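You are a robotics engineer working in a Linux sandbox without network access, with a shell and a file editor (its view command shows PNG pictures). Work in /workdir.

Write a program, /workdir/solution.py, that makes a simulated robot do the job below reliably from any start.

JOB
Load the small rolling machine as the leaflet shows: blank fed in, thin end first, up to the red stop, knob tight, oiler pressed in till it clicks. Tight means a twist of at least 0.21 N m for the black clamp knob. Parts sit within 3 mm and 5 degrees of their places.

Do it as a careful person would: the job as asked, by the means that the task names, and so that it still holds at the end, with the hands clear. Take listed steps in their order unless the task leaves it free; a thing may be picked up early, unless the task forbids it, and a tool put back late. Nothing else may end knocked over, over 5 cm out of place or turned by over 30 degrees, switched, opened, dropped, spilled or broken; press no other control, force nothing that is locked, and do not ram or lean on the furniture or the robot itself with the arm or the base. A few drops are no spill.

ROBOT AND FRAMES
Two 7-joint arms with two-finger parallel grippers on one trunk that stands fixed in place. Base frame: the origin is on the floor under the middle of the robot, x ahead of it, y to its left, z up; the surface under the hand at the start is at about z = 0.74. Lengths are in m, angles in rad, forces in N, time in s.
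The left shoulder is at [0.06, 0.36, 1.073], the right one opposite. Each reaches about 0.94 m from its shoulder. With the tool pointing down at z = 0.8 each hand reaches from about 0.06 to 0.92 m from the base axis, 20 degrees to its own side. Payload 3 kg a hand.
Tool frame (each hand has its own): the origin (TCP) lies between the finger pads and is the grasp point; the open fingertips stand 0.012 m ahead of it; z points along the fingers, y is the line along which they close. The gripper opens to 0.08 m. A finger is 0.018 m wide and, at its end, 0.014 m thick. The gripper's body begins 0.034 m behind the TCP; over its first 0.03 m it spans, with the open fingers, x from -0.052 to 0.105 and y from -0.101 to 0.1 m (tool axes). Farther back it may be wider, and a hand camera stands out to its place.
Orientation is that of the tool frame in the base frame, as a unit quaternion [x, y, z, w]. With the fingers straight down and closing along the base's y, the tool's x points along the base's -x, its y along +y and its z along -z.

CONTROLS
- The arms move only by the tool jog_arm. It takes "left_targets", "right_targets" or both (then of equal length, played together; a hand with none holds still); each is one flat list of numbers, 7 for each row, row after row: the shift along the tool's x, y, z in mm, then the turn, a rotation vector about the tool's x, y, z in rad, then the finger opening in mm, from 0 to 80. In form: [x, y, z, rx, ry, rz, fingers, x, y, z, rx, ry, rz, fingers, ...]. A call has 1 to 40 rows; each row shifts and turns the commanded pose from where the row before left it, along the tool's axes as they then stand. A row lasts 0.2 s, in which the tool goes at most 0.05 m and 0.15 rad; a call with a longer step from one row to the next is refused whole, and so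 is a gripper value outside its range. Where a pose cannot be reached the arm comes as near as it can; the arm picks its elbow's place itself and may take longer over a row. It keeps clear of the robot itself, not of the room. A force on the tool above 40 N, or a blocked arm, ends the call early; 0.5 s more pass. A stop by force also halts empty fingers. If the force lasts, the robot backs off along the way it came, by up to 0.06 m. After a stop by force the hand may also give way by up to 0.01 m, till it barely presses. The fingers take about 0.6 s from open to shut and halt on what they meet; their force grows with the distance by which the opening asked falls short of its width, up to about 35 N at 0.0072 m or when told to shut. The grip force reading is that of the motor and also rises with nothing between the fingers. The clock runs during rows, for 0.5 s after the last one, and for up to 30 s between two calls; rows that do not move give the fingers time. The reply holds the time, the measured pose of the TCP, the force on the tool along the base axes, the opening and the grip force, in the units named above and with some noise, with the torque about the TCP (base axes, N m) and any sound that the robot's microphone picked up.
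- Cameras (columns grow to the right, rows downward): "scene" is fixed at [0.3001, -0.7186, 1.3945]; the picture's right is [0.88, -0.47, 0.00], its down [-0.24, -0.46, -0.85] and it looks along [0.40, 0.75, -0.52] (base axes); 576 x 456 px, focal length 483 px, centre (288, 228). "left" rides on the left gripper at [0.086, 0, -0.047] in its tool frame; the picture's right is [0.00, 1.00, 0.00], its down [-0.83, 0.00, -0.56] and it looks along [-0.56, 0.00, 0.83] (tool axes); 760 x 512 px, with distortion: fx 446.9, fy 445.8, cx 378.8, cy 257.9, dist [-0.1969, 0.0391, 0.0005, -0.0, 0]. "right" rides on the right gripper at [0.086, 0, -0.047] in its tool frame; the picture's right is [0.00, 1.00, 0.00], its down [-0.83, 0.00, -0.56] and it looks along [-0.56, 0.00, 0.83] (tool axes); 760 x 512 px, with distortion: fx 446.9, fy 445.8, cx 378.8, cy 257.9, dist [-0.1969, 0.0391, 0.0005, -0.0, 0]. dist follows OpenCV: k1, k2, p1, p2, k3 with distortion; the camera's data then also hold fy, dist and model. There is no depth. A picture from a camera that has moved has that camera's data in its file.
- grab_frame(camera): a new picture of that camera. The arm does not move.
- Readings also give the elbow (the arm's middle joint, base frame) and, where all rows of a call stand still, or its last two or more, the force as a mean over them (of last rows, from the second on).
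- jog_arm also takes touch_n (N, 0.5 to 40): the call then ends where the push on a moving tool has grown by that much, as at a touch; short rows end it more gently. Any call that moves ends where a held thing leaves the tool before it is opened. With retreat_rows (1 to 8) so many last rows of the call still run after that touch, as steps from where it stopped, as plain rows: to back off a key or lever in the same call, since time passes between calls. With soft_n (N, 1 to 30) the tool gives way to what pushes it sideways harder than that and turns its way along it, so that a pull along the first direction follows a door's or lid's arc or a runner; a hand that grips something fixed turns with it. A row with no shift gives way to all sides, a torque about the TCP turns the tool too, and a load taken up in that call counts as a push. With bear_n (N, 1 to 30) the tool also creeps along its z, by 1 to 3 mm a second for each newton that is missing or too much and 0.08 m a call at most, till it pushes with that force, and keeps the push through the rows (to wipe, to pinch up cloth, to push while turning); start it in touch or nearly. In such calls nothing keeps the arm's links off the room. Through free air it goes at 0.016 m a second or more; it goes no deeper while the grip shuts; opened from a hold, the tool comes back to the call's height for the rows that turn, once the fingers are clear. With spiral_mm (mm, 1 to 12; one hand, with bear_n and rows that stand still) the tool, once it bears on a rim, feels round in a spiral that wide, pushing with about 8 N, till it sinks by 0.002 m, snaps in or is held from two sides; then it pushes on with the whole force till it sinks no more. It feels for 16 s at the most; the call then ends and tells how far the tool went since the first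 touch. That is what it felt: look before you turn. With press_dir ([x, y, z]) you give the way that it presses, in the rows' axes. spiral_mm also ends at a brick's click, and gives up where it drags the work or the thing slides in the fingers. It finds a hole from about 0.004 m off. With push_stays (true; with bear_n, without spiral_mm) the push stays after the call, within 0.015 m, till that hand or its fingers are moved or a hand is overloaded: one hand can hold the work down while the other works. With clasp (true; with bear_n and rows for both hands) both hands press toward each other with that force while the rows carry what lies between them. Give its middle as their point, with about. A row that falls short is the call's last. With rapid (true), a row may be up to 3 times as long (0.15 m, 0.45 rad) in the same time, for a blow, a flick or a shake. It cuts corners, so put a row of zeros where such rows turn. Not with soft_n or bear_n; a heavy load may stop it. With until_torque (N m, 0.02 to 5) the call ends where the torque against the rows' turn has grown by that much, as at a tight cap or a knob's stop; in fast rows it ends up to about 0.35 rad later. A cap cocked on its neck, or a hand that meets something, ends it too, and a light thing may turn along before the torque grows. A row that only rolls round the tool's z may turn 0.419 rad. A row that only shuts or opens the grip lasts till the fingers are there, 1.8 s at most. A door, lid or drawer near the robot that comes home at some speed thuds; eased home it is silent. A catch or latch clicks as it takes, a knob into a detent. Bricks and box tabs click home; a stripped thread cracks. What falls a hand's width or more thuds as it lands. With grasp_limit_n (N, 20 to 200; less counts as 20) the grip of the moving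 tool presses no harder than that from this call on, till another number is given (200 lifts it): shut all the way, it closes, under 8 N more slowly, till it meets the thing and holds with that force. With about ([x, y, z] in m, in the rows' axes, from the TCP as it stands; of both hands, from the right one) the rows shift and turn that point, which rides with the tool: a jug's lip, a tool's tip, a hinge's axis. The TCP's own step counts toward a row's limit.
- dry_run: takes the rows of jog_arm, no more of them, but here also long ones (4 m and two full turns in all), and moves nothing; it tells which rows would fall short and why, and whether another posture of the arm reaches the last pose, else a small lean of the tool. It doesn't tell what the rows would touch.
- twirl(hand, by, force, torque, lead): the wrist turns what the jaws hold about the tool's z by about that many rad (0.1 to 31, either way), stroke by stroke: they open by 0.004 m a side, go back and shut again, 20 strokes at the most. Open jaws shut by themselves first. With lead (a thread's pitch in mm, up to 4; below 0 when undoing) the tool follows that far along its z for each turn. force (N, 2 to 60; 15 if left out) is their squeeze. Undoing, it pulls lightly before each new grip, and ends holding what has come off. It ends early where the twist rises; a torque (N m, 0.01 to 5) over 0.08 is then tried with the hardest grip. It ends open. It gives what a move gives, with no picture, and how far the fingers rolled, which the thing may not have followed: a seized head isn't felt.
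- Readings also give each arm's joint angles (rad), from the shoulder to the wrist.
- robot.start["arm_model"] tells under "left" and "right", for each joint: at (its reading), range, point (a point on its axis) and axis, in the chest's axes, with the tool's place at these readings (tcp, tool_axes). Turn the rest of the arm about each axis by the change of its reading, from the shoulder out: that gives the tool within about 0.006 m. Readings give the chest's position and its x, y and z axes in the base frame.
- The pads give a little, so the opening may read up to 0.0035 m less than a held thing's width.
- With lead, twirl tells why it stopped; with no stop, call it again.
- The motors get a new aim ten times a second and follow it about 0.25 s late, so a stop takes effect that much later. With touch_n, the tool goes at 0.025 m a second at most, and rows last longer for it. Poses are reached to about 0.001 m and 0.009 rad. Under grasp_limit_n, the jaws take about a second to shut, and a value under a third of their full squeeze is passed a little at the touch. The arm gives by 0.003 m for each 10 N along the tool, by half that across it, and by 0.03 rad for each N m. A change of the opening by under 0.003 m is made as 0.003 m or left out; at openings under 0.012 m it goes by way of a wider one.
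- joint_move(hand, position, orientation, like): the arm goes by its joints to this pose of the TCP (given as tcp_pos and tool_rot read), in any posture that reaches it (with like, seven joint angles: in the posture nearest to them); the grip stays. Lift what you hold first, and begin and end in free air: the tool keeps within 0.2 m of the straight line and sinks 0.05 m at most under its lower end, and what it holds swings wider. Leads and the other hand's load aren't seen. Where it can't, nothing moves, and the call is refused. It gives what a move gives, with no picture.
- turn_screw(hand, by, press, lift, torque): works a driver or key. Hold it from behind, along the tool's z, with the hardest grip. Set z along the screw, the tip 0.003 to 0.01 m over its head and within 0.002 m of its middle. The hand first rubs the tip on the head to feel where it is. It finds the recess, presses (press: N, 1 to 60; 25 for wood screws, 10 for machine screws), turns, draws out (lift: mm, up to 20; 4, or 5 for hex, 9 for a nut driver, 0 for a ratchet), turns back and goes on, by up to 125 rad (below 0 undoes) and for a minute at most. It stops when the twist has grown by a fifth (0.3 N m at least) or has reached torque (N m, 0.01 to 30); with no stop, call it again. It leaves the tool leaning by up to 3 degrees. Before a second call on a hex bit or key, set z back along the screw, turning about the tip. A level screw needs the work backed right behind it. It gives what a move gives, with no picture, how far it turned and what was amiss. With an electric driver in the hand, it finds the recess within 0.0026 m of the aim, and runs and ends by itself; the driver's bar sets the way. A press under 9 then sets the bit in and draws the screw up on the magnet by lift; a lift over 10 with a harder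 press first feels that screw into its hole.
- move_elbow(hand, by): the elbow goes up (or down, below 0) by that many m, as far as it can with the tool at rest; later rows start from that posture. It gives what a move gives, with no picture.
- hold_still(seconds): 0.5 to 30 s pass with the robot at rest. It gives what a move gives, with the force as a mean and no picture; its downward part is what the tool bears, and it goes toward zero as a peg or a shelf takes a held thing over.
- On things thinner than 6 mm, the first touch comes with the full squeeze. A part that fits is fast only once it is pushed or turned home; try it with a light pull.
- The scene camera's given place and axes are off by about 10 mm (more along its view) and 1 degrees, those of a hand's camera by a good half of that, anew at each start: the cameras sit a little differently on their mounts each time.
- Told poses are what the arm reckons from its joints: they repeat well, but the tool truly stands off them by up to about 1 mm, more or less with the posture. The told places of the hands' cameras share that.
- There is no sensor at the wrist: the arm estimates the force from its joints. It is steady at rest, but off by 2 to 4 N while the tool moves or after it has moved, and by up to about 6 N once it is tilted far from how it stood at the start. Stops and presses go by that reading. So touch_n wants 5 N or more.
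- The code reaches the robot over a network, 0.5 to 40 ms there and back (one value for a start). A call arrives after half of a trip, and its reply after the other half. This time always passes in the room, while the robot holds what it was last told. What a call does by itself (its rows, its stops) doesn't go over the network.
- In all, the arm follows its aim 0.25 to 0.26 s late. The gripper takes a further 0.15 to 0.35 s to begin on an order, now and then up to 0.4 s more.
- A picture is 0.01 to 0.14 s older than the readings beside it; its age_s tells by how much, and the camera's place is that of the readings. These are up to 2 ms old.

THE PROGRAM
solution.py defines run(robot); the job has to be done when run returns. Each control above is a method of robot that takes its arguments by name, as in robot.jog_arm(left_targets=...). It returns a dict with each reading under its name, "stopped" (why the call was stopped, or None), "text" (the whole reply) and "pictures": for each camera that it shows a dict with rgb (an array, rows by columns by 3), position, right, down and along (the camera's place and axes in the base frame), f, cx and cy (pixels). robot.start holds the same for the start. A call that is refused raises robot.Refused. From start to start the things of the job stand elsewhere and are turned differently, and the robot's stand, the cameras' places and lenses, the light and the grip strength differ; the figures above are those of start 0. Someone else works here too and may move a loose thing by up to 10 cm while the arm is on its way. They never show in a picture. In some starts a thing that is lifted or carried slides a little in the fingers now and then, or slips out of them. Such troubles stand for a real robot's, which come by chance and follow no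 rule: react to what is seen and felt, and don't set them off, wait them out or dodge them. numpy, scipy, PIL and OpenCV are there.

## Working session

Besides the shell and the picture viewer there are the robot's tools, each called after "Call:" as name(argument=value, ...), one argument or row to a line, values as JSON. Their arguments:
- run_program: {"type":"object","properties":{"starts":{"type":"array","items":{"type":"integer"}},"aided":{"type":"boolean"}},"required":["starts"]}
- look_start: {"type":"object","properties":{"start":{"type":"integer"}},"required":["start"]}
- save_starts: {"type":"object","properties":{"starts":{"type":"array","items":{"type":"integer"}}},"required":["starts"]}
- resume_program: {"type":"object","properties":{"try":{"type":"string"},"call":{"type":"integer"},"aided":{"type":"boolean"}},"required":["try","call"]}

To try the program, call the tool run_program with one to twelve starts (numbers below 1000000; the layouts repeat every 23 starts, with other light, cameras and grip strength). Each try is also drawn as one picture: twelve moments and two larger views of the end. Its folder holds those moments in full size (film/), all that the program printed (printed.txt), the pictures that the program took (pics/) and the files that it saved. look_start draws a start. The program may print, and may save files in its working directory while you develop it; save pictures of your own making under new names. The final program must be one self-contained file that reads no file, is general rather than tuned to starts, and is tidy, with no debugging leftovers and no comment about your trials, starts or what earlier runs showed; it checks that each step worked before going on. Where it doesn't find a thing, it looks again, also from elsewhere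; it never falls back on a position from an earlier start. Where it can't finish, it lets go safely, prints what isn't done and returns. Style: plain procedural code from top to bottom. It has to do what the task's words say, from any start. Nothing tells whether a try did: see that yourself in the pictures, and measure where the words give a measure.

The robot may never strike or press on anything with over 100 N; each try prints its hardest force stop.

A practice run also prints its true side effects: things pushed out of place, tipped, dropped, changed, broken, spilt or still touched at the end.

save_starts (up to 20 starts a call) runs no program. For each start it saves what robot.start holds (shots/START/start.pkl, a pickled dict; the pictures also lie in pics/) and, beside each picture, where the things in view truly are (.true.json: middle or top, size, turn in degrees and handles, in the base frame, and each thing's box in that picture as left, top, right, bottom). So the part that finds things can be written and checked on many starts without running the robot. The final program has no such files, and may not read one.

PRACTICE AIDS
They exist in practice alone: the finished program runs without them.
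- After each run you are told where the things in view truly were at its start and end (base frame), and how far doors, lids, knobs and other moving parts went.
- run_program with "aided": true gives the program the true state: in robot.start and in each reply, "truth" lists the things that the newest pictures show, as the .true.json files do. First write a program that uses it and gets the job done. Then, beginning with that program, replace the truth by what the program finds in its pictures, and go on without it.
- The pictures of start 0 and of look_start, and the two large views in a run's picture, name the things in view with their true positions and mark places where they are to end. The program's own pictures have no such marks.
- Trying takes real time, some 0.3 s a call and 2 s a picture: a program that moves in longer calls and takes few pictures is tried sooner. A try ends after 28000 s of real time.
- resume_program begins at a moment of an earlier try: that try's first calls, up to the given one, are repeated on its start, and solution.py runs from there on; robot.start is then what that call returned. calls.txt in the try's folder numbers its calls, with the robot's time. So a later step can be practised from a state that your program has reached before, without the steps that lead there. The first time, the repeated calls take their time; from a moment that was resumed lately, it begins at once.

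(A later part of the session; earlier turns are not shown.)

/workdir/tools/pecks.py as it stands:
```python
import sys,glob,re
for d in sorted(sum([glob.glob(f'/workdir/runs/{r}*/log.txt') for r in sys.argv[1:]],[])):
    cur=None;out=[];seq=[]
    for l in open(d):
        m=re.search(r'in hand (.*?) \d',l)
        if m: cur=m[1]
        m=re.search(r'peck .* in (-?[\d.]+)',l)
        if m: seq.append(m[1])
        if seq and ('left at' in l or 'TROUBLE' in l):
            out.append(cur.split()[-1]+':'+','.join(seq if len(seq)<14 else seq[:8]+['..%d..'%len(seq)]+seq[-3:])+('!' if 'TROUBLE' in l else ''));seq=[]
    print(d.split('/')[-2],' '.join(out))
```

```bash
cd /workdir && python tools/pecks.py 062 2>&1 | tail -30; grep -c "" runs/062_start10*/log.txt; grep -h TROUBLE runs/062_start10*/log.txt; for s in 101 102 103 104 105 106 107 108; do echo $s; awk '/===== pusher/,/===== knob/' runs/062_start$s/log.txt | grep -E "peck|rub|home|left at" | cut -c1-150; done
```

```text
062_start101 True:3.8 True:5.5 True:0.7,8.8 True:8.4 True:10.9,1.2 True:4.8
062_start102 True:5.4 True:5.7 True:7.6 True:2.1,0.9,3.7,1.2,9.5 True:9.8,5.5 True:5.5
062_start103 True:6.1 True:5.2 True:8.0 True:9.1 True:10.2,2.2 True:5.6
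062_start104 True:5.2 True:5.7 True:8.6 True:8.7 True:10.8,6.0 True:2.9,4.7
062_start105 True:2.0 True:4.8 True:8.7 True:9.1 True:10.6,1.1 True:4.9
062_start106 True:5.9 True:5.2 True:7.7 True:3.7,8.9 True:10.3,1.4 True:5.4
062_start107 True:5.9 True:5.3 True:7.4 True:9.7 True:10.7,6.1 True:5.9
062_start108 True:5.3 True:0.4 True:8.0 True:1.9,2.2,1.3,2.7,1.1,0.3,8.8 True:9.8,1.1 True:6.1
runs/062_start101/log.txt:480
runs/062_start102/log.txt:423
runs/062_start103/log.txt:353
runs/062_start104/log.txt:419
runs/062_start105/log.txt:414
runs/062_start106/log.txt:406
runs/062_start107/log.txt:368
runs/062_start108/log.txt:453
 121.6 #63 TROUBLE the rear rest has slipped out of the fingers
 270.6 #151 TROUBLE the bush is no longer where it was
 452.5 #245 TROUBLE the pusher is no longer where it was
 119.5 #59 TROUBLE the guard has slipped out of the fingers
 309.1 #177 TROUBLE the blank lies otherwise than it seemed
 427.1 #230 TROUBLE the pusher is no longer where it was
 390.6 #237 TROUBLE the knob has slipped out of the fingers
 566.1 #310 TROUBLE the knob has slipped out of the fingers
101
 510.7 #274    peck [0 0] False in 10.9 [ 0.43 -0.39 65.1  -0.01 -0.17  0.22] [-1.7  1.5 -2. ]
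 516.4 #277    peck [0. 0.] True in 1.2 [ 0.03 -0.59  4.8  -0.01 -0.17  0.22] [-1.9  1.4 -0.1]
 518.5 #278    rub [ 0.91 -0.22  0.09  0.07 -0.75 -0.23]
 520.0 #280    home False short -0.0 [-3.8  0.   4.3]
 520.0 #281    left at [ 0.57 -0.06  0.41  0.09 -0.73 -0.42] [-3.8  0.   4.3]
102
 405.6 #234    peck [0 0] False in 9.8 [ 0.37  0.05 66.19 -0.1  -0.04  0.02] [-0.2 -0.2 -0.5]
 411.2 #237    peck [0. 0.] False in 5.5 [-0.42  0.25  0.46 -0.1  -0.16  0.02] [ 1.  -0.5  0.7]
 412.4 #238    home False short 0.3 [-0.6 -2.1  7.2]
 412.4 #239    left at [-0.27  0.49  0.33  0.06  0.07  0.  ] [-0.6 -2.1  7.2]
103
 347.0 #202    peck [0 0] False in 10.2 [-0.25 -0.06 65.81 -0.01  0.13 -0.19] [-1.2 -0.5 -0.9]
 352.8 #205    peck [0. 0.] True in 2.2 [ 0.45 -0.16  3.81 -0.01  0.13 -0.19] [-2.  -0.4 -1.1]
 354.9 #206    rub [ 1.24  0.33  3.52 -0.01 -0.68 -0.68]
 357.0 #207    rub [ 0.94 -0.32  3.91 -0.57 -0.27 -0.11]
 359.2 #208    rub [ 0.41  0.21 -0.39 -0.65 -0.03  0.37]
 360.6 #210    home False short -0.5 [-4.5 -0.3  4.3]
 360.6 #211    left at [ 0.48  0.2  -0.47 -0.33 -0.01  0.29] [-4.5 -0.3  4.3]
104
 490.6 #269    peck [0 0] False in 10.8 [-0.08 -0.81 65.17 -0.11 -0.09 -0.18] [ 0.2  1.  -1.2]
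 496.1 #272    peck [0. 0.] False in 6.0 [-0.48 -0.51 -0.03 -0.11 -0.09 -0.18] [ 0.1  1.  -1.4]
 497.4 #273    home False short 0.1 [-1.6 -0.1  5.4]
 497.4 #274    left at [ 0.19 -0.18  0.12 -0.01 -0.09 -0.17] [-1.6 -0.1  5.4]
105
 361.4 #209    peck [0 0] False in 10.6 [ 0.1  -0.21 65.43  0.04  0.   -0.28] [ 1.8  0.2 -2.3]
 367.2 #212    peck [0. 0.] True in 1.1 [ 0.4  -0.21  4.93  0.04  0.   -0.28] [ 1.   0.1 -0.9]
 369.3 #213    rub [ 0.64  0.04  4.42  0.12 -0.7  -0.73]
 371.6 #214    rub [ 0.59 -0.11  4.45 -0.12 -0.47 -0.07]
 373.7 #215    rub [ 0.26 -0.11  4.69 -0.74 -0.25  0.16]
 375.9 #216    rub [-0.94 -0.29  0.56 -0.83  0.7   0.03]
 377.4 #218    home False short 0.3 [-3.8 -1.1  7.6]
 377.4 #219    left at [-0.29 -0.16  0.68 -0.38  0.57 -0.01] [-3.8 -1.1  7.6]
106
 492.1 #261    peck [0 0] False in 10.3 [-0.09  0.19 65.69 -0.15 -0.15 -0.21] [-0.5  0.7 -2.7]
 497.9 #264    peck [0. 0.] True in 1.4 [-0.32  0.1   4.64 -0.04  0.07 -0.2 ] [ 0.4  1.6 -0.4]
 500.0 #265    rub [ 0.63  0.17  4.24  0.09 -0.38 -0.42]
 502.1 #266    rub [ 0.76  0.14  4.4  -0.28 -0.61 -0.11]
 504.2 #267    rub [ 0.01 -0.31  0.5  -0.88 -0.15  0.19]
 505.7 #269    home False short 0.2 [1.2 0.1 5.5]
 505.7 #270    left at [ 0.32 -0.38  0.37 -0.53 -0.04  0.01] [1.2 0.1 5.5]
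107
 357.0 #216    peck [0 0] False in 10.7 [ 0.07 -0.17 65.27  0.07  0.1   0.33] [ 0.3 -0.6 -2.2]
 362.6 #219    peck [0. 0.] False in 6.1 [ 0.17  0.33 -0.13  0.07  0.1   0.33] [ 0.8 -0.2 -1.7]
 363.7 #220    home False short -0.5 [0.8 0.4 5.3]
 363.7 #221    left at [ 0.37  0.45 -0.51  0.07  0.01  0.3 ] [0.8 0.4 5.3]
108
 343.3 #210    peck [0 0] False in 9.8 [ 0.09 -0.11 66.21  0.03  0.09 -0.05] [ 0.6  0.2 -1. ]
 349.1 #213    peck [0. 0.] True in 1.1 [-0.82 -0.01  4.93  0.03  0.2  -0.05] [ 0.8  0.1 -1.1]
 351.5 #214    rub [-0.38  0.19  4.66  0.06 -0.14 -0.4 ]
 353.6 #215    rub [ 0.06  0.08  4.4  -0.12 -0.48  0.28]
 355.7 #216    rub [-1.03  0.35  0.96 -0.82  0.32  0.45]
 357.2 #218    home False short 0.9 [ 2.5 -1.3  5.1]
 357.2 #219    left at [-1.12  0.34  0.77 -0.63  0.28  0.45] [ 2.5 -1.3  5.1]
```

```bash
cd /workdir && cat src/30_see.py src/60_find.py
```

```text
# ---------------------------------------------------------------- pictures

TOLD = {}                             # each camera's pose in its tool's frame, as it is told
MOUNT = {"left": np.eye(4), "right": np.eye(4)}       # how each camera truly sits, against how it is told


def make_view(hand, picture, tool, opening):
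    """A hand camera's picture with its place, the fingers that hide a part of it, and its colour slopes."""
    if hand not in TOLD:
        u, _, vt = np.linalg.svd(np.array([picture["right"], picture["down"], picture["along"]], float).T)
        TOLD[hand] = inv(tool) @ frame(np.array(picture["position"]) * 1000, u @ vt)
    rgb = cv2.GaussianBlur(picture["rgb"].astype(np.float32), (0, 0), 0.7)
    level = cv2.blur(cv2.dilate(rgb, np.ones((9, 9))) + cv2.erode(rgb, np.ones((9, 9))), (3, 3)) / 2 + 25
    gx, gy = (cv2.Sobel(rgb, cv2.CV_32F, *d, scale=1 / 8) / level for d in ((1, 0), (0, 1)))
    slopes = np.dstack([(a * b).mean(2) for a, b in ((gx, gx), (gx, gy), (gy, gy))])
    tx, ty = (cv2.GaussianBlur(g[..., 0] - g[..., 2], (0, 0), 0.8) for g in (gx, gy))
    return {"hand": hand, "told": tool @ TOLD[hand], "off": np.eye(4),
            "focal": np.array([picture["f"], picture.get("fy", picture["f"])]),
            "centre": np.array([picture["cx"], picture["cy"]]), "dist": np.array(picture["dist"], float),
            "tool": tool, "fingers": [(FINGER, tool @ turn(EZ, a) @ shift(0, opening / 2, 0)) for a in (0, 180)],
            "rgb": rgb, "slopes": slopes, "tint slopes": 0.04 * slopes + 5 * np.dstack([tx * tx, tx * ty, ty * ty])}


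def camera(view):
    return view["told"] @ MOUNT[view["hand"]] @ view["off"]


def project(view, points):
    """The pixels of these points, and which of them lie in the picture."""
    local = carry(inv(camera(view)), points)
    depth = np.maximum(local[..., 2], 1.0)
    x, y = (local[..., 0] / depth).clip(-1.5, 1.5), (local[..., 1] / depth).clip(-1.5, 1.5)
    k1, k2, p1, p2, k3 = view["dist"]
    r2 = x * x + y * y
    bulge = 1 + r2 * (k1 + r2 * (k2 + r2 * k3))
    pixels = np.stack([x * bulge + 2 * p1 * x * y + p2 * (r2 + 2 * x * x),
                       y * bulge + 2 * p2 * x * y + p1 * (r2 + 2 * y * y)], -1) * view["focal"] + view["centre"]
    inside = (local[..., 2] > 20) & (pixels > 4).all(-1) & (pixels < np.array(view["rgb"].shape[1::-1]) - 5).all(-1)
    return pixels, inside


def sample(image, pixels):
    flat = pixels.reshape(-1, 2).astype(np.float32)
    padded = np.resize(flat, (len(flat) // 1024 + 1, 1024, 2)) if len(flat) else np.zeros((1, 1, 2), np.float32)
    values = cv2.remap(image, padded, None, cv2.INTER_LINEAR, borderMode=cv2.BORDER_REPLICATE)
    return values.reshape(-1, *image.shape[2:])[:len(flat)].reshape(pixels.shape[:-1] + image.shape[2:])


def seen_edges(model, pose, view, others):
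    """The model's edge points that this view shows: their numbers, places, pixels and normals in the picture."""
    eye = camera(view)[:3, 3]
    to_eye = carry(inv(pose), eye) - model["at"]
    front1, front2 = (to_eye * model["n1"]).sum(1) > 0, (to_eye * model["n2"]).sum(1) > 0
    index = np.nonzero((front1 != front2) | (model["sharp"] & front1))[0]
    points = carry(pose, model["at"][index])
    pixels, keep = project(view, points)
    for other, other_pose in [(model, pose)] + view["fingers"] + others:
        keep[keep] = ~hidden_by(other, other_pose, points[keep], eye)
    index, points, pixels = index[keep], points[keep], pixels[keep]
    way = project(view, points + model["way"][index] @ pose[:3, :3].T)[0] - pixels
    normals = way[:, ::-1] * (1, -1) / (np.linalg.norm(way, axis=1, keepdims=True) + 1e-9)
    return index, points, pixels, normals


def edge_strength(view, pixels, normals):
    xx, xy, yy = np.moveaxis(sample(view["slopes"], pixels), -1, 0)
    nx, ny = normals[..., 0], normals[..., 1]
    across = np.maximum(xx * nx * nx + 2 * xy * nx * ny + yy * ny * ny, 0)
    return np.sqrt(across) - np.sqrt(np.maximum(xx + yy - across, 0))


def best_slide(view, pixels, normals, slide):
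    """The shift of a whole outline, up to slide pixels, that lays most of it on edges."""
    pixels, normals = pixels[::len(pixels) // 400 + 1], normals[::len(pixels) // 400 + 1]
    steps = np.arange(-slide, slide + 1.0)
    strength = edge_strength(view, pixels[:, None] + steps[:, None] * normals[:, None], normals[:, None])
    strength = ndimage.gaussian_filter1d(strength.clip(0, 0.08), 1.0, axis=1)
    shifts = np.stack(np.meshgrid(steps, steps), -1).reshape(-1, 2)
    shifts = shifts[np.linalg.norm(shifts, axis=1) <= slide]
    gain = strength[np.arange(len(pixels)), np.round(shifts @ normals.T).astype(int) + slide].sum(1)
    return shifts[(gain * (1 - 0.1 * np.linalg.norm(shifts, axis=1) / slide)).argmax()]


def match_edges(model, pose, view, others, reach, slide=0):
    """Looks across each edge point, up to reach pixels, for the edge in the picture.

    Gives the points, the pixels by which a shift of each would move it, its offset and a weight."""
    if model is MODELS["blank"] and pose[2, 3] < SCENE["bench"] + 16:
        model, view = BLANK_CORE, {**view, "slopes": view["tint slopes"]}
    index, points, pixels, normals = seen_edges(model, pose, view, others)
    slid = best_slide(view, pixels, normals, slide) if slide and len(index) else np.zeros(2)
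    steps = np.arange(-reach - 1.0, reach + 2)
    strength = edge_strength(view, (pixels + slid)[:, None] + steps[:, None] * normals[:, None], normals[:, None])
    before, here, after = strength[:, :-2], strength[:, 1:-1], strength[:, 2:]
    merit = np.where((here > before) & (here >= after), np.sqrt(here.clip(0, 0.15)), 0)
    best = (merit * np.exp(-(steps[1:-1] / reach) ** 2)).argmax(1)
    pick = np.arange(len(best)), best
    bend = np.minimum(before[pick] - 2 * here[pick] + after[pick], -1e-9)
    offset = normals @ slid + steps[1:-1][best] + (0.5 * (before[pick] - after[pick]) / bend).clip(-0.5, 0.5)
    weight = np.where(merit[pick] > 0, ((here[pick] - 0.008) / 0.03).clip(0, 1), 0)
    slope = np.stack([((project(view, points + e)[0] - pixels) * normals).sum(1) for e in np.eye(3)], 1)
    return {"index": index, "points": points, "slope": slope, "offset": offset, "weight": weight}


def twist_rows(found, pose):
    """How the offsets change as the points shift along and turn about the axes of that pose."""
    axes = pose[:3, :3]
    return np.hstack([found["slope"] @ axes, np.cross(found["points"] - pose[:3, 3], found["slope"]) @ axes])


def robust_step(rows, offset, weight, stiffness, drift, scale):
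    """The step that removes the offsets, held back by a spring to where the fit began; strays count little."""
    step = np.zeros(rows.shape[1])
    for ease in (8, 3, 1.5, 1, 1):
        w = weight / (1 + ((offset - rows @ step) / (scale * ease)) ** 2) ** 2
        step = np.linalg.solve((rows.T * w) @ rows + np.diag(stiffness), rows.T @ (w * offset) - stiffness * drift)
    return step


def find_mount(hand, views):
    """Sets a camera's mount roughly, by where its pictures show the pads of the open fingers."""
    views = [v for v in views if v["hand"] == hand]
    MOUNT[hand] = np.eye(4)
    steady = cv2.GaussianBlur(np.median([v["slopes"] for v in views], axis=0), (0, 0), 2.5)
    view = {**views[0], "fingers": [], "slopes": steady}
    fingers = [(pad, pose) for pad, (_, pose) in zip(PADS, views[0]["fingers"])]
    points = np.vstack([carry(pose, pad["at"][::2]) for pad, pose in fingers])
    ways = np.vstack([pad["way"][::2] @ pose[:3, :3].T for pad, pose in fingers])
    shifts = np.mgrid[-21:21.1:1.4, -21:21.1:1.4, -32:32.1:2].reshape(3, -1).T
    points = points - (shifts @ view["told"][:3, :3].T)[:, None]
    pixels, inside = project(view, points)
    along = project(view, points + ways)[0] - pixels
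    normals = along[..., ::-1] * (1, -1) / np.linalg.norm(along, axis=-1, keepdims=True)
    gain = (edge_strength(view, pixels, normals).clip(0, 0.1) * inside).sum(1)
    MOUNT[hand] = shift(*shifts[gain.argmax()])


def calibrate(machine, views, others):
    """Fits the machine's pose, both cameras' mounts and each view's small error of pose together."""
    hands = list(MOUNT)
    spread = np.r_[50, 50, 3, 1e-4, 1e-4, 0.1, np.tile([10, 10, 15, 0.012, 0.012, 0.012], 2),
                   np.tile([0.6, 0.6, 0.6, 8e-4, 8e-4, 8e-4], len(views))]
    for reach, slide in ((3, 20), (3, 12), (3, 6), (3, 3), (3, 0), (2, 0), (2, 0)):
        rows, offset, weight = [], [], []
        for i, view in enumerate(views):
            bare = {**view, "fingers": [], "off": np.eye(4)}
            found = [match_edges(MACHINE, machine, view, others, reach, slide)]
            found += [match_edges(pad, pose, bare, [], reach, slide // 3) for pad, (_, pose) in zip(PADS, view["fingers"])]
            for edges in found:
                row = np.zeros((len(edges["offset"]), len(spread)))
                mount = 6 + 6 * hands.index(view["hand"])
                row[:, mount:mount + 6] = -twist_rows(edges, camera(view))
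                if edges is found[0]:
                    row[:, :6], row[:, 18 + 6 * i:24 + 6 * i] = twist_rows(edges, machine), row[:, mount:mount + 6]
                rows.append(row), offset.append(edges["offset"]), weight.append(edges["weight"])
        drift = np.concatenate([np.zeros(6)] + [np.r_[p[:3, 3], rotvec(p)]
                                                for p in [MOUNT[h] for h in hands] + [v["off"] for v in views]])
        step = robust_step(np.vstack(rows), np.concatenate(offset), 0.2 * np.concatenate(weight),
                           spread ** -2.0, drift, 0.5 + max(reach, slide / 2) / 3).reshape(-1, 6)
        machine = nudged(machine, step[0])
        for hand, change in zip(hands, step[1:3]):
            MOUNT[hand] = nudged(MOUNT[hand], change)
        for view, change in zip(views, step[3:]):
            view["off"] = nudged(view["off"], change)
    return machine


def refine(model, pose, views, others, spread, passes, axes=np.eye(3), pivot=None):
    """Fits a thing's pose to the pictures; spread tells how far it may be off along and about these axes."""
    origin = frame(carry(pose, model["middle"]) if pivot is None else pivot, axes)
    drift = np.zeros(6)
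    for reach, slide in passes:
        found = [match_edges(model, pose, v, others, reach, slide) for v in views]
        step = robust_step(np.vstack([twist_rows(f, origin) for f in found]),
                           np.concatenate([f["offset"] for f in found]),
                           0.3 * np.concatenate([f["weight"] for f in found]),
                           np.asarray(spread, float) ** -2, drift, 0.5 + reach / 3)
        moved = nudged(origin, step)
        pose, origin, drift = moved @ inv(origin) @ pose, frame(moved[:3, 3], axes), drift + step
    return pose


def edge_support(model, pose, views, others):
    """The share of the model's visible edges that the pictures bear out, and how many points were in view."""
    found = [match_edges(model, pose, v, others, 2) for v in views]
    good = np.concatenate([f["weight"] * np.exp(-(f["offset"] / 1.2) ** 2) for f in found])
    return good.sum() / max(len(good), 1), len(good)


def traced(model, pose, view, others):
    """The model with only those edge points that this view shows, each moved onto its edge in the picture."""
    found = match_edges({**model}, pose, view, others, 2)
    good = found["weight"] > 0.5
    slope = found["slope"][good]
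    at = carry(inv(pose), found["points"][good] + slope * (found["offset"][good] / (slope ** 2).sum(1))[:, None])
    to_eye = carry(inv(pose), camera(view)[:3, 3]) - at
    return {**model, "at": at, "way": model["way"][found["index"][good]], "n1": to_eye, "n2": -to_eye,
            "sharp": np.ones(len(at), bool), "slack": 1.0}


# ---------------------------------------------------------------- colours

BENCH_TINT = {}                       # the bench's colour in each camera, against which all others are judged
CELL = 4.0
PLAN_X, PLAN_Y = np.arange(440, 1090, CELL), np.arange(-780, 660, CELL)
PLAN = np.stack(np.meshgrid(PLAN_X, PLAN_Y, indexing="ij"), -1)


def outline_mask(view, things, grow):
    """The pixels that these things cover."""
    mask = np.zeros(view["rgb"].shape[:2], np.uint8)
    for model, pose in things:
        for part in model["solids"]:
            corners = carry(pose, part["corners"])
            if len(corners) <= 12:
                share = np.linspace(0, 1, 7)[:, None, None, None]
                corners = (corners * share + corners[:, None] * (1 - share)).reshape(-1, 3)
            corners = corners[carry(inv(camera(view)), corners)[:, 2] > 10]
            if len(corners) > 2:
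                cv2.fillConvexPoly(mask, cv2.convexHull(project(view, corners)[0].round().astype(np.int32)), 1)
    return cv2.dilate(mask, np.ones((2 * grow + 1,) * 2, np.uint8)) > 0


def find_tint(hand, views):
    """Notes the bench's colour as this camera shows it: the warmest that fills a good share of its pictures."""
    level = np.log(np.vstack([view["rgb"][::3, ::3].reshape(-1, 3) for view in views if view["hand"] == hand]) + 6)
    lit = level[level[:, 1] > np.percentile(level[:, 1], 30)]
    tint = lit[:, :1] - lit[:, 1:]
    BENCH_TINT[hand] = np.median(tint[tint[:, 1] > np.percentile(tint[:, 1], 75)], axis=0)


def colours(view):
    """For each colour of the job, where the picture shows it."""
    if "colours" not in view:
        level = np.log(view["rgb"] + 6)
        rg, rb = np.moveaxis(level[..., :1] - level[..., 1:] - BENCH_TINT[view["hand"]], -1, 0)
        bench = (np.abs(rg) < 0.07) & (np.abs(rb) < 0.15)
        light = level[..., 1] - np.median(level[..., 1][bench] if bench.mean() > 0.02 else level[..., 1])
        red = rg > 0.62
        green = (rg < -0.35) & (rb - rg > -0.12)
        blue = (rb < -0.8) & (rb - rg < -0.33)
        plain = (rb < -0.17) & ~green & ~blue
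        view["free"] = ~outline_mask(view, view["fingers"], 12)
        view["colours"] = {"red": red, "green": green, "blue": blue, "bench": bench,
                           "gold": ((rb > 0.25) | (rg > 0.14)) & ~red,
                           "black": plain & (light < -0.55), "grey": plain & (light > -0.7)}
    return view["colours"]


def colour_votes(view, colour, points, blind=None):
    """For each point whether the picture shows that colour there, and whether it can tell."""
    shown = colours(view)[colour]
    pixels, counts = project(view, points)
    column, row = np.moveaxis(np.where(counts[..., None], pixels, 0).round().astype(int), -1, 0)
    counts &= view["free"][row, column] if blind is None else (view["free"] & ~blind)[row, column]
    return shown[row, column] & counts, counts


def plan_view(views, colour, heights, blinds=None):
    """Over the bench, the share of the pictures that show that colour at these heights."""
    points = np.dstack([PLAN, np.broadcast_to(heights, PLAN.shape[:2])])
    votes = [colour_votes(v, colour, points, b) for v, b in zip(views, blinds or [None] * len(views))]
< truncated lines 263-306 >
...ts middle over the origin."""
    pose = turn(axis, degrees)
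    middle = carry(pose, MODELS[part_kind]["middle"])
    return shift(-middle[0], -middle[1], -carry(pose, MODELS[part_kind]["corners"])[:, 2].min()) @ pose


def middle_of(name, pose=None):
    return carry(PARTS[name] if pose is None else pose, model_of(name)["middle"])


def blind_spots(view, colour):
    """The pixels in which the machine or the leaflet may pass for a part of that colour."""
    if "fixed" not in view:
        view["fixed"] = outline_mask(view, surroundings(*PARTS), 2)
    return view["fixed"] & (colour in ("black", "grey"))


def colour_share(views, colour, points, blinds):
    votes = [colour_votes(view, colour, points, blind) for view, blind in zip(views, blinds)]
    return np.sum([v[0] for v in votes], 0) / (np.sum([v[1] for v in votes], 0) + 0.3)


def in_sight(view, points, others):
    """Which of these points none of the other things hides."""
    seen = np.ones(len(points), bool)
    for model, pose in others:
        seen[seen] = ~hidden_by(model, pose, points[seen], camera(view)[:3, 3])
    return seen


def colour_match(part_kind, pose, views, others):
    """How much of the part's unhidden outline its colour fills, less what spills over it: 0 to 1."""
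    colour, painted = PAINT[part_kind]
    solids = [MODELS[part_kind]["solids"][i] for i in painted]
    filled, total = 0, 1
    for view in views:
        outlines = [project(view, carry(pose, part["corners"]))[0].round().astype(np.int32) for part in solids
                    if carry(inv(camera(view)) @ pose, part["corners"])[:, 2].min() > 10]
        if not outlines:
            continue
        low = (np.vstack(outlines).min(0) - 14).clip(0)
        crop = np.s_[low[1]:max(np.vstack(outlines)[:, 1].max() + 14, 0), low[0]:max(np.vstack(outlines)[:, 0].max() + 14, 0)]
        shown, free = colours(view)[colour][crop], view["free"][crop]
        if shown.size:
            inside = np.zeros(shown.shape, np.uint8)
            for outline in outlines:
                cv2.fillConvexPoly(inside, cv2.convexHull(outline - low.astype(np.int32)), 1)
            around = (widened(inside, 12) > widened(inside, 2)) & ~blind_spots(view, colour)[crop]
            area = (free & (inside > 0)).sum() * in_sight(view, carry(pose, PAINTED[part_kind][::2]), others).mean()
            filled += min((shown & free & (inside > 0)).sum(), area)
            total += area + (shown & free & around).sum()
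    return filled / total


def judge(part_kind, pose, views, others):
    """A fit with its merit (0 to 1) and its weight of evidence, by the part's edges and its colour."""
    support, count = edge_support(MODELS[part_kind], pose, views, others)
    sunk = carry(pose, MODELS[part_kind]["corners"])[:, 2].min() < SCENE["bench"] - 4
    match = 0.0 if sunk else colour_match(part_kind, pose, views, others)
    usual = abs(angle_between(pose[:3, 2], EZ) - STANCES[part_kind][0][1]) < 20
    return {"pose": pose, "merit": support * min(1.0, match / 0.5) * min(1.0, count / 40),
            "evidence": (support - 0.2) * count * match * (1.0 if usual else 0.85)}


def fit_lying(part_kind, pose, views, others, leaning=False):
    """Fits a part that lies still. Unless it may lean, its height and tilt are kept; on the bare bench the blank is flat."""
    if part_kind == "blank" and height_at(height_map(others), carry(pose, SKINS["blank"])).max() < SCENE["bench"] + 1:
        flat = upright(pose, EZ, unit(pose[:3, 2] * (1, 1, 0)))
        pose, leaning = frame((*pose[:2, 3], SCENE["bench"] + 7), flat[:3, :3]), False
    tilt = (6.0 if leaning else 0.05) / MODELS[part_kind]["radius"]
    spread = [6, 6, 4 if leaning else 0.4, tilt, tilt, 0.2]
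    return judge(part_kind, refine(MODELS[part_kind], pose, views, others, spread, ROUGH), views, others)


def best_fit(part_kind, guesses, views, others):
    """The best of the fits from these guesses; a leaning one counts only where it is clearly better."""
    views = [v for v in views if project(v, carry(guesses[0], SKINS[part_kind]))[1].any()]
    if not views:
        return {"pose": guesses[0], "merit": 0.0, "evidence": 0.0}
    level = max((fit_lying(part_kind, guess, views, others) for guess in guesses), key=lambda fit: fit["evidence"])
    leaning = fit_lying(part_kind, level["pose"], views, others, True)
    better = leaning["merit"] > level["merit"] + (0.06 if len(views) > 1 else 0.15)
    differs = max(angle_between(leaning["pose"][2, :3], level["pose"][2, :3]), abs(leaning["pose"][2, 3] - level["pose"][2, 3])) > 3
    return leaning if better and differs else level


def look_alikes(part_kind, pose):
    """The pose, and those that are easily taken for it: turned about the vertical, or end for end."""
    centre = frame(carry(pose, BODY_MIDDLE.get(part_kind, MODELS[part_kind]["middle"])))
    angles = (0, 30, 60) if part_kind == "stop" else (0, 20, 40) if part_kind == "knob" else (0, 180)
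    return [centre @ turn(EZ, angle) @ inv(centre) @ pose for angle in angles]


def guesses_at(part_kind, spot, views, blinds, ground):
    """The poses near this spot that lay most of the part within its colour, for each way it can lie."""
    half = int((MODELS[part_kind]["radius"] + 24) / VOXEL)
    corner = np.array([*(spot - half * VOXEL), SCENE["bench"]])
    size = np.array([2 * half + 1, 2 * half + 1, int((2 * MODELS[part_kind]["radius"] + 30) / VOXEL)]).clip(max=(99, 99, 54))
    share = colour_share(views, PAINT[part_kind][0], np.moveaxis(np.indices(size), 0, -1) * VOXEL + corner, blinds)
    share = ndimage.gaussian_filter(share, 0.7)
    span = 45 if part_kind == "stop" else 18
    offsets = np.mgrid[-span:span + 1:3, -span:span + 1:3, :1].reshape(3, -1).T + (*spot, SCENE["bench"])
    guesses = []
    for number, lie in enumerate(STANCES[part_kind]):
        period = 360 // SECTORS[part_kind] if lie[1] % 180 == 0 else 360
        tries = []
        for yaw in range(0, period, 4 if part_kind == "guard" else 10):
            pose = turn(EZ, yaw) @ stance(part_kind, *lie)
            lowest = carry(pose, SKINS[part_kind])
            lowest = lowest[lowest[:, 2] < 12][::3] + offsets[:, None]
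            places = offsets + np.outer((height_at(ground, lowest) - lowest[..., 2]).max(1).clip(0), EZ)
            cells = np.round((carry(pose, PAINTED[part_kind][::2]) + places[:, None] - corner) / VOXEL).astype(int).clip(0, size - 1)
            gain = share[cells[..., 0], cells[..., 1], cells[..., 2]].mean(1)
            tries.append((gain.max(), shift(*places[gain.argmax()]) @ pose))
        gains = np.array([t[0] for t in tries])
        peaks = [t for t, top in zip(tries, ndimage.maximum_filter1d(gains, 5, mode="wrap")) if t[0] >= top]
        guesses += sorted(peaks, key=lambda t: -t[0])[:2] + ([] if number or part_kind == "guard" else tries[::2])
    best = max(gain for gain, _ in guesses)
    return [pose for gain, pose in guesses if gain > max(0.75 * best, 0.15)]


def over_bench(points):
    cells = np.round((points[..., :2] - PLAN[0, 0]) / CELL).astype(int).clip(0, np.array(PLAN.shape[:2]) - 1)
    return SCENE["top"][cells[..., 0], cells[..., 1]]


def colour_hull(part_kind, views, others, corner, size, step):
    """On a grid of points, the share of the pictures that show the part's colour, of those that can see the point."""
    colour = PAINT[part_kind][0]
    points = np.moveaxis(np.indices(size), 0, -1) * step + corner
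    votes = [colour_votes(view, colour, points, blind_spots(view, colour)) for view in views]
    highest = height_at(widened(height_map(others), 20), points) + 2 * MODELS[part_kind]["radius"]
    some = (np.sum([shown for shown, _ in votes], 0) >= 2) & over_bench(points) & (points[..., 2] < highest)
    able = np.array([counts[some] & in_sight(view, points[some], others) for view, (_, counts) in zip(views, votes)])
    agree = (able & np.array([shown[some] for shown, _ in votes])).sum(0)
    share = np.zeros(size, np.float32)
    share[some] = np.where(agree >= 2, agree / (able.sum(0) + 0.2), 0)
    return share


def lumps(share, count):
    """The grid cells of the largest lumps in a colour hull."""
    labels = ndimage.label(ndimage.binary_dilation(share > 0.75, iterations=2))[0] * (share > 0.75)
    sizes = np.bincount(labels.ravel())[1:]
    return [np.argwhere(labels == 1 + k) for k in np.argsort(-sizes)[:count] if sizes[k] > max(5, 0.15 * sizes.max())]


def tumbled_guesses(part_kind, views, share, corner, cells):
    """Poses of any tilt in which a part lies within a lump of its colour and spans it in each picture."""
    painted = PAINTED[part_kind][::len(PAINTED[part_kind]) // 120 + 1]
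    lump, centre = cells * VOXEL + corner, painted.mean(0)
    compass = ring(np.zeros(3), EZ, 1.0, 12)[:, :2].T
    spans = [(project(view, lump)[0] @ compass).max(0) for view in views]
    random = np.random.default_rng(0)

    def fill(axes, places):
        points = (painted - centre) @ axes.transpose(0, 2, 1) + places[:, None]
        within = ndimage.map_coordinates(share, np.moveaxis((points - corner) / VOXEL, -1, 0), order=1).mean(1)
        short = [(span - (project(view, points)[0] @ compass).max(1)).clip(0).mean(1) for view, span in zip(views, spans)]
        return within - np.mean(short, 0) / 15

    axes, places = Rotation.random(400, random).as_matrix(), np.tile(lump.mean(0), (400, 1))
    score = fill(axes, places)
    for size in np.geomspace(10, 1, 70):
        new_axes = Rotation.from_rotvec(random.normal(0, size / MODELS[part_kind]["radius"], places.shape)).as_matrix() @ axes
        new_places = places + random.normal(0, size / 2, places.shape)
        new_score = fill(new_axes, new_places)
        better = new_score > score
        axes[better], places[better], score[better] = new_axes[better], new_places[better], new_score[better]
        kept = np.argsort(-score)[:int(len(score) * 0.985)]
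        axes, places, score = axes[kept], places[kept], score[kept]
    guesses = []
    for pose in (frame(place, turned_axes) @ frame(-centre) for place, turned_axes in zip(places, axes)):
        if all(max(apart(part_kind, pose, other)) > 10 for other in guesses):
            guesses.append(pose)
    return guesses[:24]


def search_tumbled(part_kind, views, others, near):
    """Fits of a part that may have fallen near this spot and come to rest in any way."""
    corner = np.array([*(near[:2] - 70 * VOXEL), SCENE["bench"]])
    share = colour_hull(part_kind, views, others, corner, (141, 141, 56), VOXEL)
    smooth, found = ndimage.gaussian_filter(share, 0.6), []
    for cells in lumps(share, 2):
        fits = [fit_lying(part_kind, guess, views, others, True) for guess in tumbled_guesses(part_kind, views, smooth, corner, cells)]
        fits = [fit_lying(part_kind, fit["pose"], views, others, True) for fit in sorted(fits, key=lambda f: -f["evidence"])[:8]]
        found.append(max(fits, key=lambda fit: fit["evidence"]))
    return found


def blank_guesses(views):
    """The blank shows as a long bright strip with nothing bright beside it, at whatever height it lies."""
    found = []
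    for z in (7, 26, RAIL_Z + 7, AXIS_Z):
        grey = plan_view(views, "grey", SCENE["bench"] + z)
        strip = [(grey, (-150, 150, -4, 4), 1.0), (grey, (-150, 150, 12, 20), -0.6), (grey, (-150, 150, -20, -12), -0.6)]
        pose = best_overlay(strip, range(0, 180, 4), SCENE["bench"] + z)[1]
        yaw = np.degrees(np.arctan2(pose[1, 0], pose[0, 0]))
        found.append(best_overlay(strip, yaw + np.arange(-3, 4), SCENE["bench"] + z))
    return [pose @ turn(EZ, flip) @ turn(EZ, 90) @ turn(EX, 90) @ shift(0, 0, along)
            for _, pose in sorted(found, key=lambda f: -f[0])[:3] for flip in (0, 180) for along in (-10, 0, 10)]


def peaks_of(plan):
    """The spots where a plan view is strongest, one for each peak."""
    tops, count = ndimage.label((plan >= ndimage.maximum_filter(plan, 11)) & (plan > max(0.2, 0.45 * plan.max())))
    cells = ndimage.maximum_position(plan, tops, range(1, count + 1)) if count else []
    return [PLAN[cell] for cell in sorted(cells, key=lambda cell: -plan[cell])[:7]]


def search(part_kind, views, others, near=None):
    """Where the pictures show a part of this kind: a list of fits, the best first."""
    colour = PAINT[part_kind][0]
    if part_kind == "blank":
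        groups = [blank_guesses(views)]
    else:
        blinds = [blind_spots(view, colour) for view in views]
        ground = cv2.erode(SCENE["ground"], np.ones((7, 7)))
        heights = (118, 28) if part_kind == "guard" else (14, 38) if part_kind in ("rest", "pusher", "stop") else (15,)
        floor = height_at(ground, PLAN).clip(max=SCENE["bench"] + (0 if part_kind == "guard" else PLATE_Z))
        plan = ndimage.gaussian_filter(np.max([plan_view(views, colour, floor + z, blinds) for z in heights], 0), 2.0)
        plan *= ndimage.binary_dilation(SCENE["top"], iterations=6)
        if near is not None:
            plan[np.linalg.norm(PLAN - near[:2], axis=-1) > 160] = 0
        groups = [guesses_at(part_kind, spot, views, blinds, ground) for spot in peaks_of(plan)]
    found = [best_fit(part_kind, guesses, views, others) for guesses in groups if guesses]
    found = [best_fit(part_kind, look_alikes(part_kind, fit["pose"]), views, others) for fit in found if fit["merit"] > 0.1]
    if near is not None:
        found += [{**fit, "evidence": 0.9 * fit["evidence"]} for fit in search_tumbled(part_kind, views, others, near)]
    for model, pose in others:
        found = [f for f in found if (depth_in(model, carry(inv(pose) @ f["pose"], PAINTED[part_kind])) > -2).mean() < 0.3]
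    return sorted(found, key=lambda fit: -fit["evidence"])


def find_leaflet(views):
    """The leaflet by the edge where the bench's colour gives way to paper, then by its outline."""
    others = [(MACHINE, SCENE["machine"])]
    blinds = [outline_mask(view, others, 2) for view in views]
    bench = plan_view(views, "bench", SCENE["bench"], blinds)
    paper = plan_view(views, "grey", SCENE["bench"], blinds)
    paper[(PLAN[..., 0] < SCENE["machine"][0, 3] + 40)] = 0
    _, pose = best_overlay([(bench, (-24, -4, -210, 210), 1.0), (bench, (4, 60, -210, 210), -1.0), (paper, (4, 60, -210, 210), 0.5),
                            (bench, (0, 40, 215, 245), 0.3), (bench, (0, 40, -245, -215), 0.3)], range(-30, 31, 3), SCENE["bench"])
    return refine(LEAFLET, pose, views, others, [10, 20, 0.1, 1e-3, 1e-3, 0.05], [(3, 20), (3, 10), (3, 4), (2, 0)])


def find_top(views):
    """Where the bench's top is, short of its edges."""
    patches, count = ndimage.label(ndimage.binary_opening(plan_view(views, "bench", SCENE["bench"]) > 0.45, iterations=2))
    sizes = np.bincount(patches.ravel())[1:]
    cells = np.argwhere(np.isin(patches, 1 + np.nonzero(sizes > 0.2 * sizes.max())[0]))
    top = cv2.fillConvexPoly(np.zeros(PLAN.shape[:2], np.uint8), cv2.convexHull(cells[:, ::-1].astype(np.int32)), 1)
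    return ndimage.binary_erosion(top, iterations=4)
```

Call:
run_program(
  starts=[109,110,111,112,113,114,115,116],
)

```text
start 109: the program ran to its end; ended at 844 s after 484 calls; force stops 0; side effects: none; picture: runs/063_start109/film.png
truly, at the start (base frame, m): green vee rest middle [0.545, 0.016, 0.769], turned -1.0 degrees; green vee rest middle [0.611, -0.028, 0.769], turned 18.0 degrees; red depth stop middle [0.624, 0.21, 0.796], turned -81.0 degrees; bronze guide bush middle [0.569, 0.248, 0.756], turned -124.0 degrees; short steel blank middle [0.685, -0.17, 0.766], turned -90.0 degrees; blue pusher block middle [0.612, -0.335, 0.774], turned -78.0 degrees; clear die guard middle [0.853, -0.406, 0.803], turned 174.0 degrees; black clamp knob middle [0.603, -0.265, 0.752], turned -87.0 degrees; brass drip oiler middle [0.602, -0.106, 0.752], turned -133.0 degrees
truly, at the end (base frame, m): green vee rest middle [0.785, -0.148, 0.785], turned -90.0 degrees; green vee rest middle [0.785, -0.052, 0.785], turned 90.0 degrees; red depth stop middle [0.785, 0.139, 0.812], turned 90.0 degrees; bronze guide bush middle [0.785, 0.037, 0.81], turned -90.0 degrees; short steel blank middle [0.785, -0.022, 0.81], turned -90.0 degrees; blue pusher block middle [0.796, -0.2, 0.79], turned -90.0 degrees; clear die guard middle [0.784, 0.094, 0.819], turned -90.0 degrees; black clamp knob middle [0.808, -0.208, 0.836], turned -54.0 degrees; brass drip oiler middle [0.785, 0.043, 0.864], turned 179.0 degrees
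rear rest: the rear rest has slipped out of the fingers
guard: the guard does not go into its slots
The machine is loaded.

start 110: the program ran to its end; ended at 871 s after 468 calls; force stops 0; side effects: none; picture: runs/063_start110/film.png
truly, at the start (base frame, m): green vee rest middle [0.669, -0.044, 0.769], turned -91.0 degrees; green vee rest middle [0.652, -0.15, 0.769], turned 43.0 degrees; red depth stop middle [0.613, 0.153, 0.796], turned -55.0 degrees; bronze guide bush middle [0.646, 0.036, 0.756], turned -30.0 degrees; short steel blank middle [0.735, -0.12, 0.766], turned -90.0 degrees; blue pusher block middle [0.659, -0.322, 0.774], turned -150.0 degrees; clear die guard middle [0.855, -0.26, 0.803], turned 96.0 degrees; black clamp knob middle [0.609, -0.063, 0.752], turned -78.0 degrees; brass drip oiler middle [0.578, 0.101, 0.752], turned 167.0 degrees
truly, at the end (base frame, m): green vee rest middle [0.835, -0.097, 0.785], turned -90.0 degrees; green vee rest middle [0.835, -0.001, 0.785], turned 90.0 degrees; red depth stop middle [0.835, 0.188, 0.812], turned -90.0 degrees; bronze guide bush middle [0.835, 0.087, 0.81], turned -90.0 degrees; short steel blank middle [0.835, 0.027, 0.81], turned -90.0 degrees; blue pusher block middle [0.846, -0.15, 0.79], turned -90.0 degrees; clear die guard middle [0.836, 0.144, 0.819], turned -90.0 degrees; black clamp knob middle [0.858, -0.158, 0.836], turned -146.0 degrees; brass drip oiler middle [0.835, 0.093, 0.864], turned -170.0 degrees
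The machine is loaded.

start 111: the program ran to its end; ended at 883 s after 468 calls; force stops 0; side effects: none; picture: runs/063_start111/film.png
truly, at the start (base frame, m): green vee rest middle [0.635, 0.068, 0.769], turned 45.0 degrees; green vee rest middle [0.568, 0.226, 0.769], turned 120.0 degrees; red depth stop middle [0.745, 0.35, 0.796], turned -66.0 degrees; bronze guide bush middle [0.565, 0.288, 0.756], turned 3.0 degrees; short steel blank middle [0.685, -0.12, 0.766], turned -90.0 degrees; blue pusher block middle [0.621, -0.227, 0.774], turned 148.0 degrees; clear die guard middle [0.794, -0.202, 0.803], turned -51.0 degrees; black clamp knob middle [0.585, -0.12, 0.752], turned -36.0 degrees; brass drip oiler middle [0.64, 0.329, 0.752], turned -43.0 degrees; leaflet middle [1.025, -0.193, 0.873], turned -85.0 degrees
truly, at the end (base frame, m): green vee rest middle [0.785, -0.098, 0.785], turned 90.0 degrees; green vee rest middle [0.785, -0.002, 0.785], turned 90.0 degrees; red depth stop middle [0.785, 0.188, 0.812], turned 90.0 degrees; bronze guide bush middle [0.785, 0.087, 0.81], turned -90.0 degrees; short steel blank middle [0.785, 0.028, 0.81], turned -90.0 degrees; blue pusher block middle [0.796, -0.15, 0.79], turned -90.0 degrees; clear die guard middle [0.784, 0.144, 0.819], turned -90.0 degrees; black clamp knob middle [0.808, -0.158, 0.836], turned -40.0 degrees; brass drip oiler middle [0.785, 0.093, 0.864], turned -139.0 degrees
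pusher: the pusher has slipped out of the fingers
The machine is loaded.

start 112: the program ran to its end; ended at 738 s after 421 calls; force stops 0; side effects: none; picture: runs/063_start112/film.png
truly, at the start (base frame, m): green vee rest middle [0.637, -0.063, 0.769], turned -145.0 degrees; green vee rest middle [0.669, -0.437, 0.769], turned 145.0 degrees; red depth stop middle [0.699, 0.212, 0.796], turned -80.0 degrees; bronze guide bush middle [0.622, 0.165, 0.756], turned -136.0 degrees; short steel blank middle [0.735, -0.22, 0.766], turned -90.0 degrees; blue pusher block middle [0.675, -0.254, 0.774], turned -133.0 degrees; clear die guard middle [0.856, -0.302, 0.803], turned 65.0 degrees; black clamp knob middle [0.621, -0.352, 0.752], turned -111.0 degrees; brass drip oiler middle [0.601, 0.04, 0.752], turned 92.0 degrees
truly, at the end (base frame, m): green vee rest middle [0.835, -0.101, 0.785], turned -90.0 degrees; green vee rest middle [0.835, -0.197, 0.785], turned 90.0 degrees; red depth stop middle [0.835, 0.088, 0.812], turned -90.0 degrees; bronze guide bush middle [0.835, -0.013, 0.81], turned -90.0 degrees; short steel blank middle [0.835, -0.072, 0.81], turned -90.0 degrees; blue pusher block middle [0.846, -0.25, 0.79], turned -90.0 degrees; clear die guard middle [0.835, 0.045, 0.819], turned 90.0 degrees; black clamp knob middle [0.858, -0.258, 0.836], turned -6.0 degrees; brass drip oiler middle [0.835, -0.007, 0.864], turned 179.0 degrees
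The machine is loaded.

start 113: the program ran to its end; ended at 1185 s after 574 calls; force stops 0; side effects: none; picture: runs/063_start113/film.png
truly, at the start (base frame, m): green vee rest middle [0.616, 0.111, 0.769], turned -156.0 degrees; green vee rest middle [0.672, -0.314, 0.769], turned 83.0 degrees; red depth stop middle [0.6, 0.211, 0.796], turned -88.0 degrees; bronze guide bush middle [0.681, 0.302, 0.756], turned 134.0 degrees; short steel blank middle [0.735, -0.17, 0.766], turned -90.0 degrees; blue pusher block middle [0.659, -0.169, 0.774], turned -45.0 degrees; clear die guard middle [0.788, -0.422, 0.803], turned 74.0 degrees; black clamp knob middle [0.782, -0.224, 0.752], turned 78.0 degrees; brass drip oiler middle [0.725, 0.088, 0.752], turned 0.0 degrees
truly, at the end (base frame, m): green vee rest middle [0.835, -0.147, 0.785], turned 90.0 degrees; green vee rest middle [0.835, -0.051, 0.785], turned 90.0 degrees; red depth stop middle [0.835, 0.138, 0.812], turned -90.0 degrees; bronze guide bush middle [0.835, 0.037, 0.81], turned -90.0 degrees; short steel blank middle [0.835, -0.022, 0.81], turned -90.0 degrees; blue pusher block middle [0.846, -0.2, 0.79], turned -89.0 degrees; clear die guard middle [0.835, 0.095, 0.819], turned -90.0 degrees; black clamp knob middle [0.858, -0.208, 0.836], turned 139.0 degrees; brass drip oiler middle [0.835, 0.043, 0.864], turned -24.0 degrees
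oiler: the oiler is no longer where it was
The machine is loaded.

start 114: the program ran to its end; ended at 1079 s after 640 calls; force stops 0; side effects: none; picture: runs/063_start114/film.png
truly, at the start (base frame, m): green vee rest middle [0.588, 0.013, 0.769], turned -162.0 degrees; green vee rest middle [0.637, 0.078, 0.769], turned -63.0 degrees; red depth stop middle [0.621, 0.276, 0.796], turned -83.0 degrees; bronze guide bush middle [0.547, 0.186, 0.756], turned -79.0 degrees; short steel blank middle [0.56, -0.203, 0.747], turned 92.0 degrees; blue pusher block middle [0.878, -0.188, 0.774], turned 22.0 degrees; clear die guard middle [0.84, -0.386, 0.803], turned -131.0 degrees; black clamp knob middle [0.63, -0.113, 0.752], turned 155.0 degrees; brass drip oiler middle [0.54, 0.093, 0.752], turned -14.0 degrees
truly, at the end (base frame, m): green vee rest middle [0.785, -0.001, 0.785], turned -90.0 degrees; green vee rest middle [0.785, -0.097, 0.785], turned 90.0 degrees; red depth stop middle [0.785, 0.189, 0.812], turned 2.0 degrees; bronze guide bush middle [0.785, 0.087, 0.81], turned -90.0 degrees; short steel blank middle [0.785, 0.028, 0.81], turned -90.0 degrees; blue pusher block middle [0.796, -0.15, 0.79], turned -89.0 degrees; clear die guard middle [0.785, 0.144, 0.819], turned -90.0 degrees; black clamp knob middle [0.808, -0.158, 0.836], turned -131.0 degrees; brass drip oiler middle [0.785, 0.093, 0.864], turned -109.0 degrees
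stop: the stop does not go into its place
stop: the stop does not go into its place
blank: the blank is no longer where it was
The machine is loaded.

start 115: the program ran to its end; ended at 1842 s after 895 calls; force stops 0; side effects: none; picture: runs/063_start115/film.png
truly, at the start (base frame, m): green vee rest middle [0.545, 0.207, 0.769], turned -159.0 degrees; green vee rest middle [0.64, -0.056, 0.769], turned -49.0 degrees; red depth stop middle [0.642, 0.34, 0.796], turned -84.0 degrees; bronze guide bush middle [0.678, 0.431, 0.756], turned 61.0 degrees; short steel blank middle [0.685, -0.07, 0.766], turned -90.0 degrees; blue pusher block middle [0.56, -0.096, 0.774], turned -103.0 degrees; clear die guard middle [0.786, -0.327, 0.803], turned -129.0 degrees; black clamp knob middle [0.617, -0.227, 0.752], turned -140.0 degrees; brass drip oiler middle [0.574, 0.325, 0.752], turned -116.0 degrees
truly, at the end (base frame, m): green vee rest middle [0.785, 0.048, 0.785], turned -90.0 degrees; green vee rest middle [0.785, -0.048, 0.785], turned 90.0 degrees; red depth stop middle [0.785, 0.24, 0.812], turned 0.0 degrees; bronze guide bush middle [0.785, 0.137, 0.81], turned -90.0 degrees; short steel blank middle [0.785, 0.079, 0.81], turned -90.0 degrees; blue pusher block middle [0.796, -0.1, 0.79], turned -90.0 degrees; clear die guard middle [0.56, -0.228, 0.768], turned 118.0 degrees; black clamp knob middle [0.808, -0.108, 0.836], turned -46.0 degrees; brass drip oiler middle [0.785, 0.143, 0.864], turned -130.0 degrees
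bush: the bush has slipped out of the fingers
bush: the bush has slipped out of the fingers
bush: the bush has slipped out of the fingers
guard: the guard has slipped out of the fingers
guard: the guard is not to be seen
guard: the guard is not to be seen
guard: the guard is not to be seen
guard: the guard is not to be seen
guard: the guard is not to be seen
guard: the guard is not to be seen
guard: the guard is not to be seen
guard: the guard is not to be seen
guard: the guard is not to be seen
guard: the guard is not to be seen
guard: the guard is not to be seen
guard: the guard is not to be seen
guard: the guard is not to be seen
guard: the guard is not to be seen
Not done: guard.

start 116: the program ran to its end; ended at 799 s after 434 calls; force stops 0; side effects: none; picture: runs/063_start116/film.png
truly, at the start (base frame, m): green vee rest middle [0.665, -0.221, 0.769], turned 178.0 degrees; green vee rest middle [0.593, -0.16, 0.769], turned 134.0 degrees; red depth stop middle [0.603, 0.07, 0.796], turned -114.0 degrees; bronze guide bush middle [0.657, -0.013, 0.756], turned -107.0 degrees; short steel blank middle [0.735, -0.22, 0.766], turned -90.0 degrees; blue pusher block middle [0.681, -0.108, 0.774], turned 93.0 degrees; clear die guard middle [0.804, -0.496, 0.803], turned 45.0 degrees; black clamp knob middle [0.777, -0.2, 0.752], turned 34.0 degrees; brass drip oiler middle [0.704, 0.035, 0.756], turned -32.0 degrees
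truly, at the end (base frame, m): green vee rest middle [0.835, -0.101, 0.785], turned -90.0 degrees; green vee rest middle [0.835, -0.197, 0.785], turned 90.0 degrees; red depth stop middle [0.835, 0.088, 0.812], turned -90.0 degrees; bronze guide bush middle [0.835, -0.013, 0.81], turned -90.0 degrees; short steel blank middle [0.835, -0.073, 0.81], turned -90.0 degrees; blue pusher block middle [0.846, -0.249, 0.79], turned -90.0 degrees; clear die guard middle [0.835, 0.045, 0.819], turned 90.0 degrees; black clamp knob middle [0.858, -0.258, 0.836], turned 90.0 degrees; brass drip oiler middle [0.835, -0.007, 0.864], turned 123.0 degrees
oiler: the oiler is no longer where it was
The machine is loaded.
```

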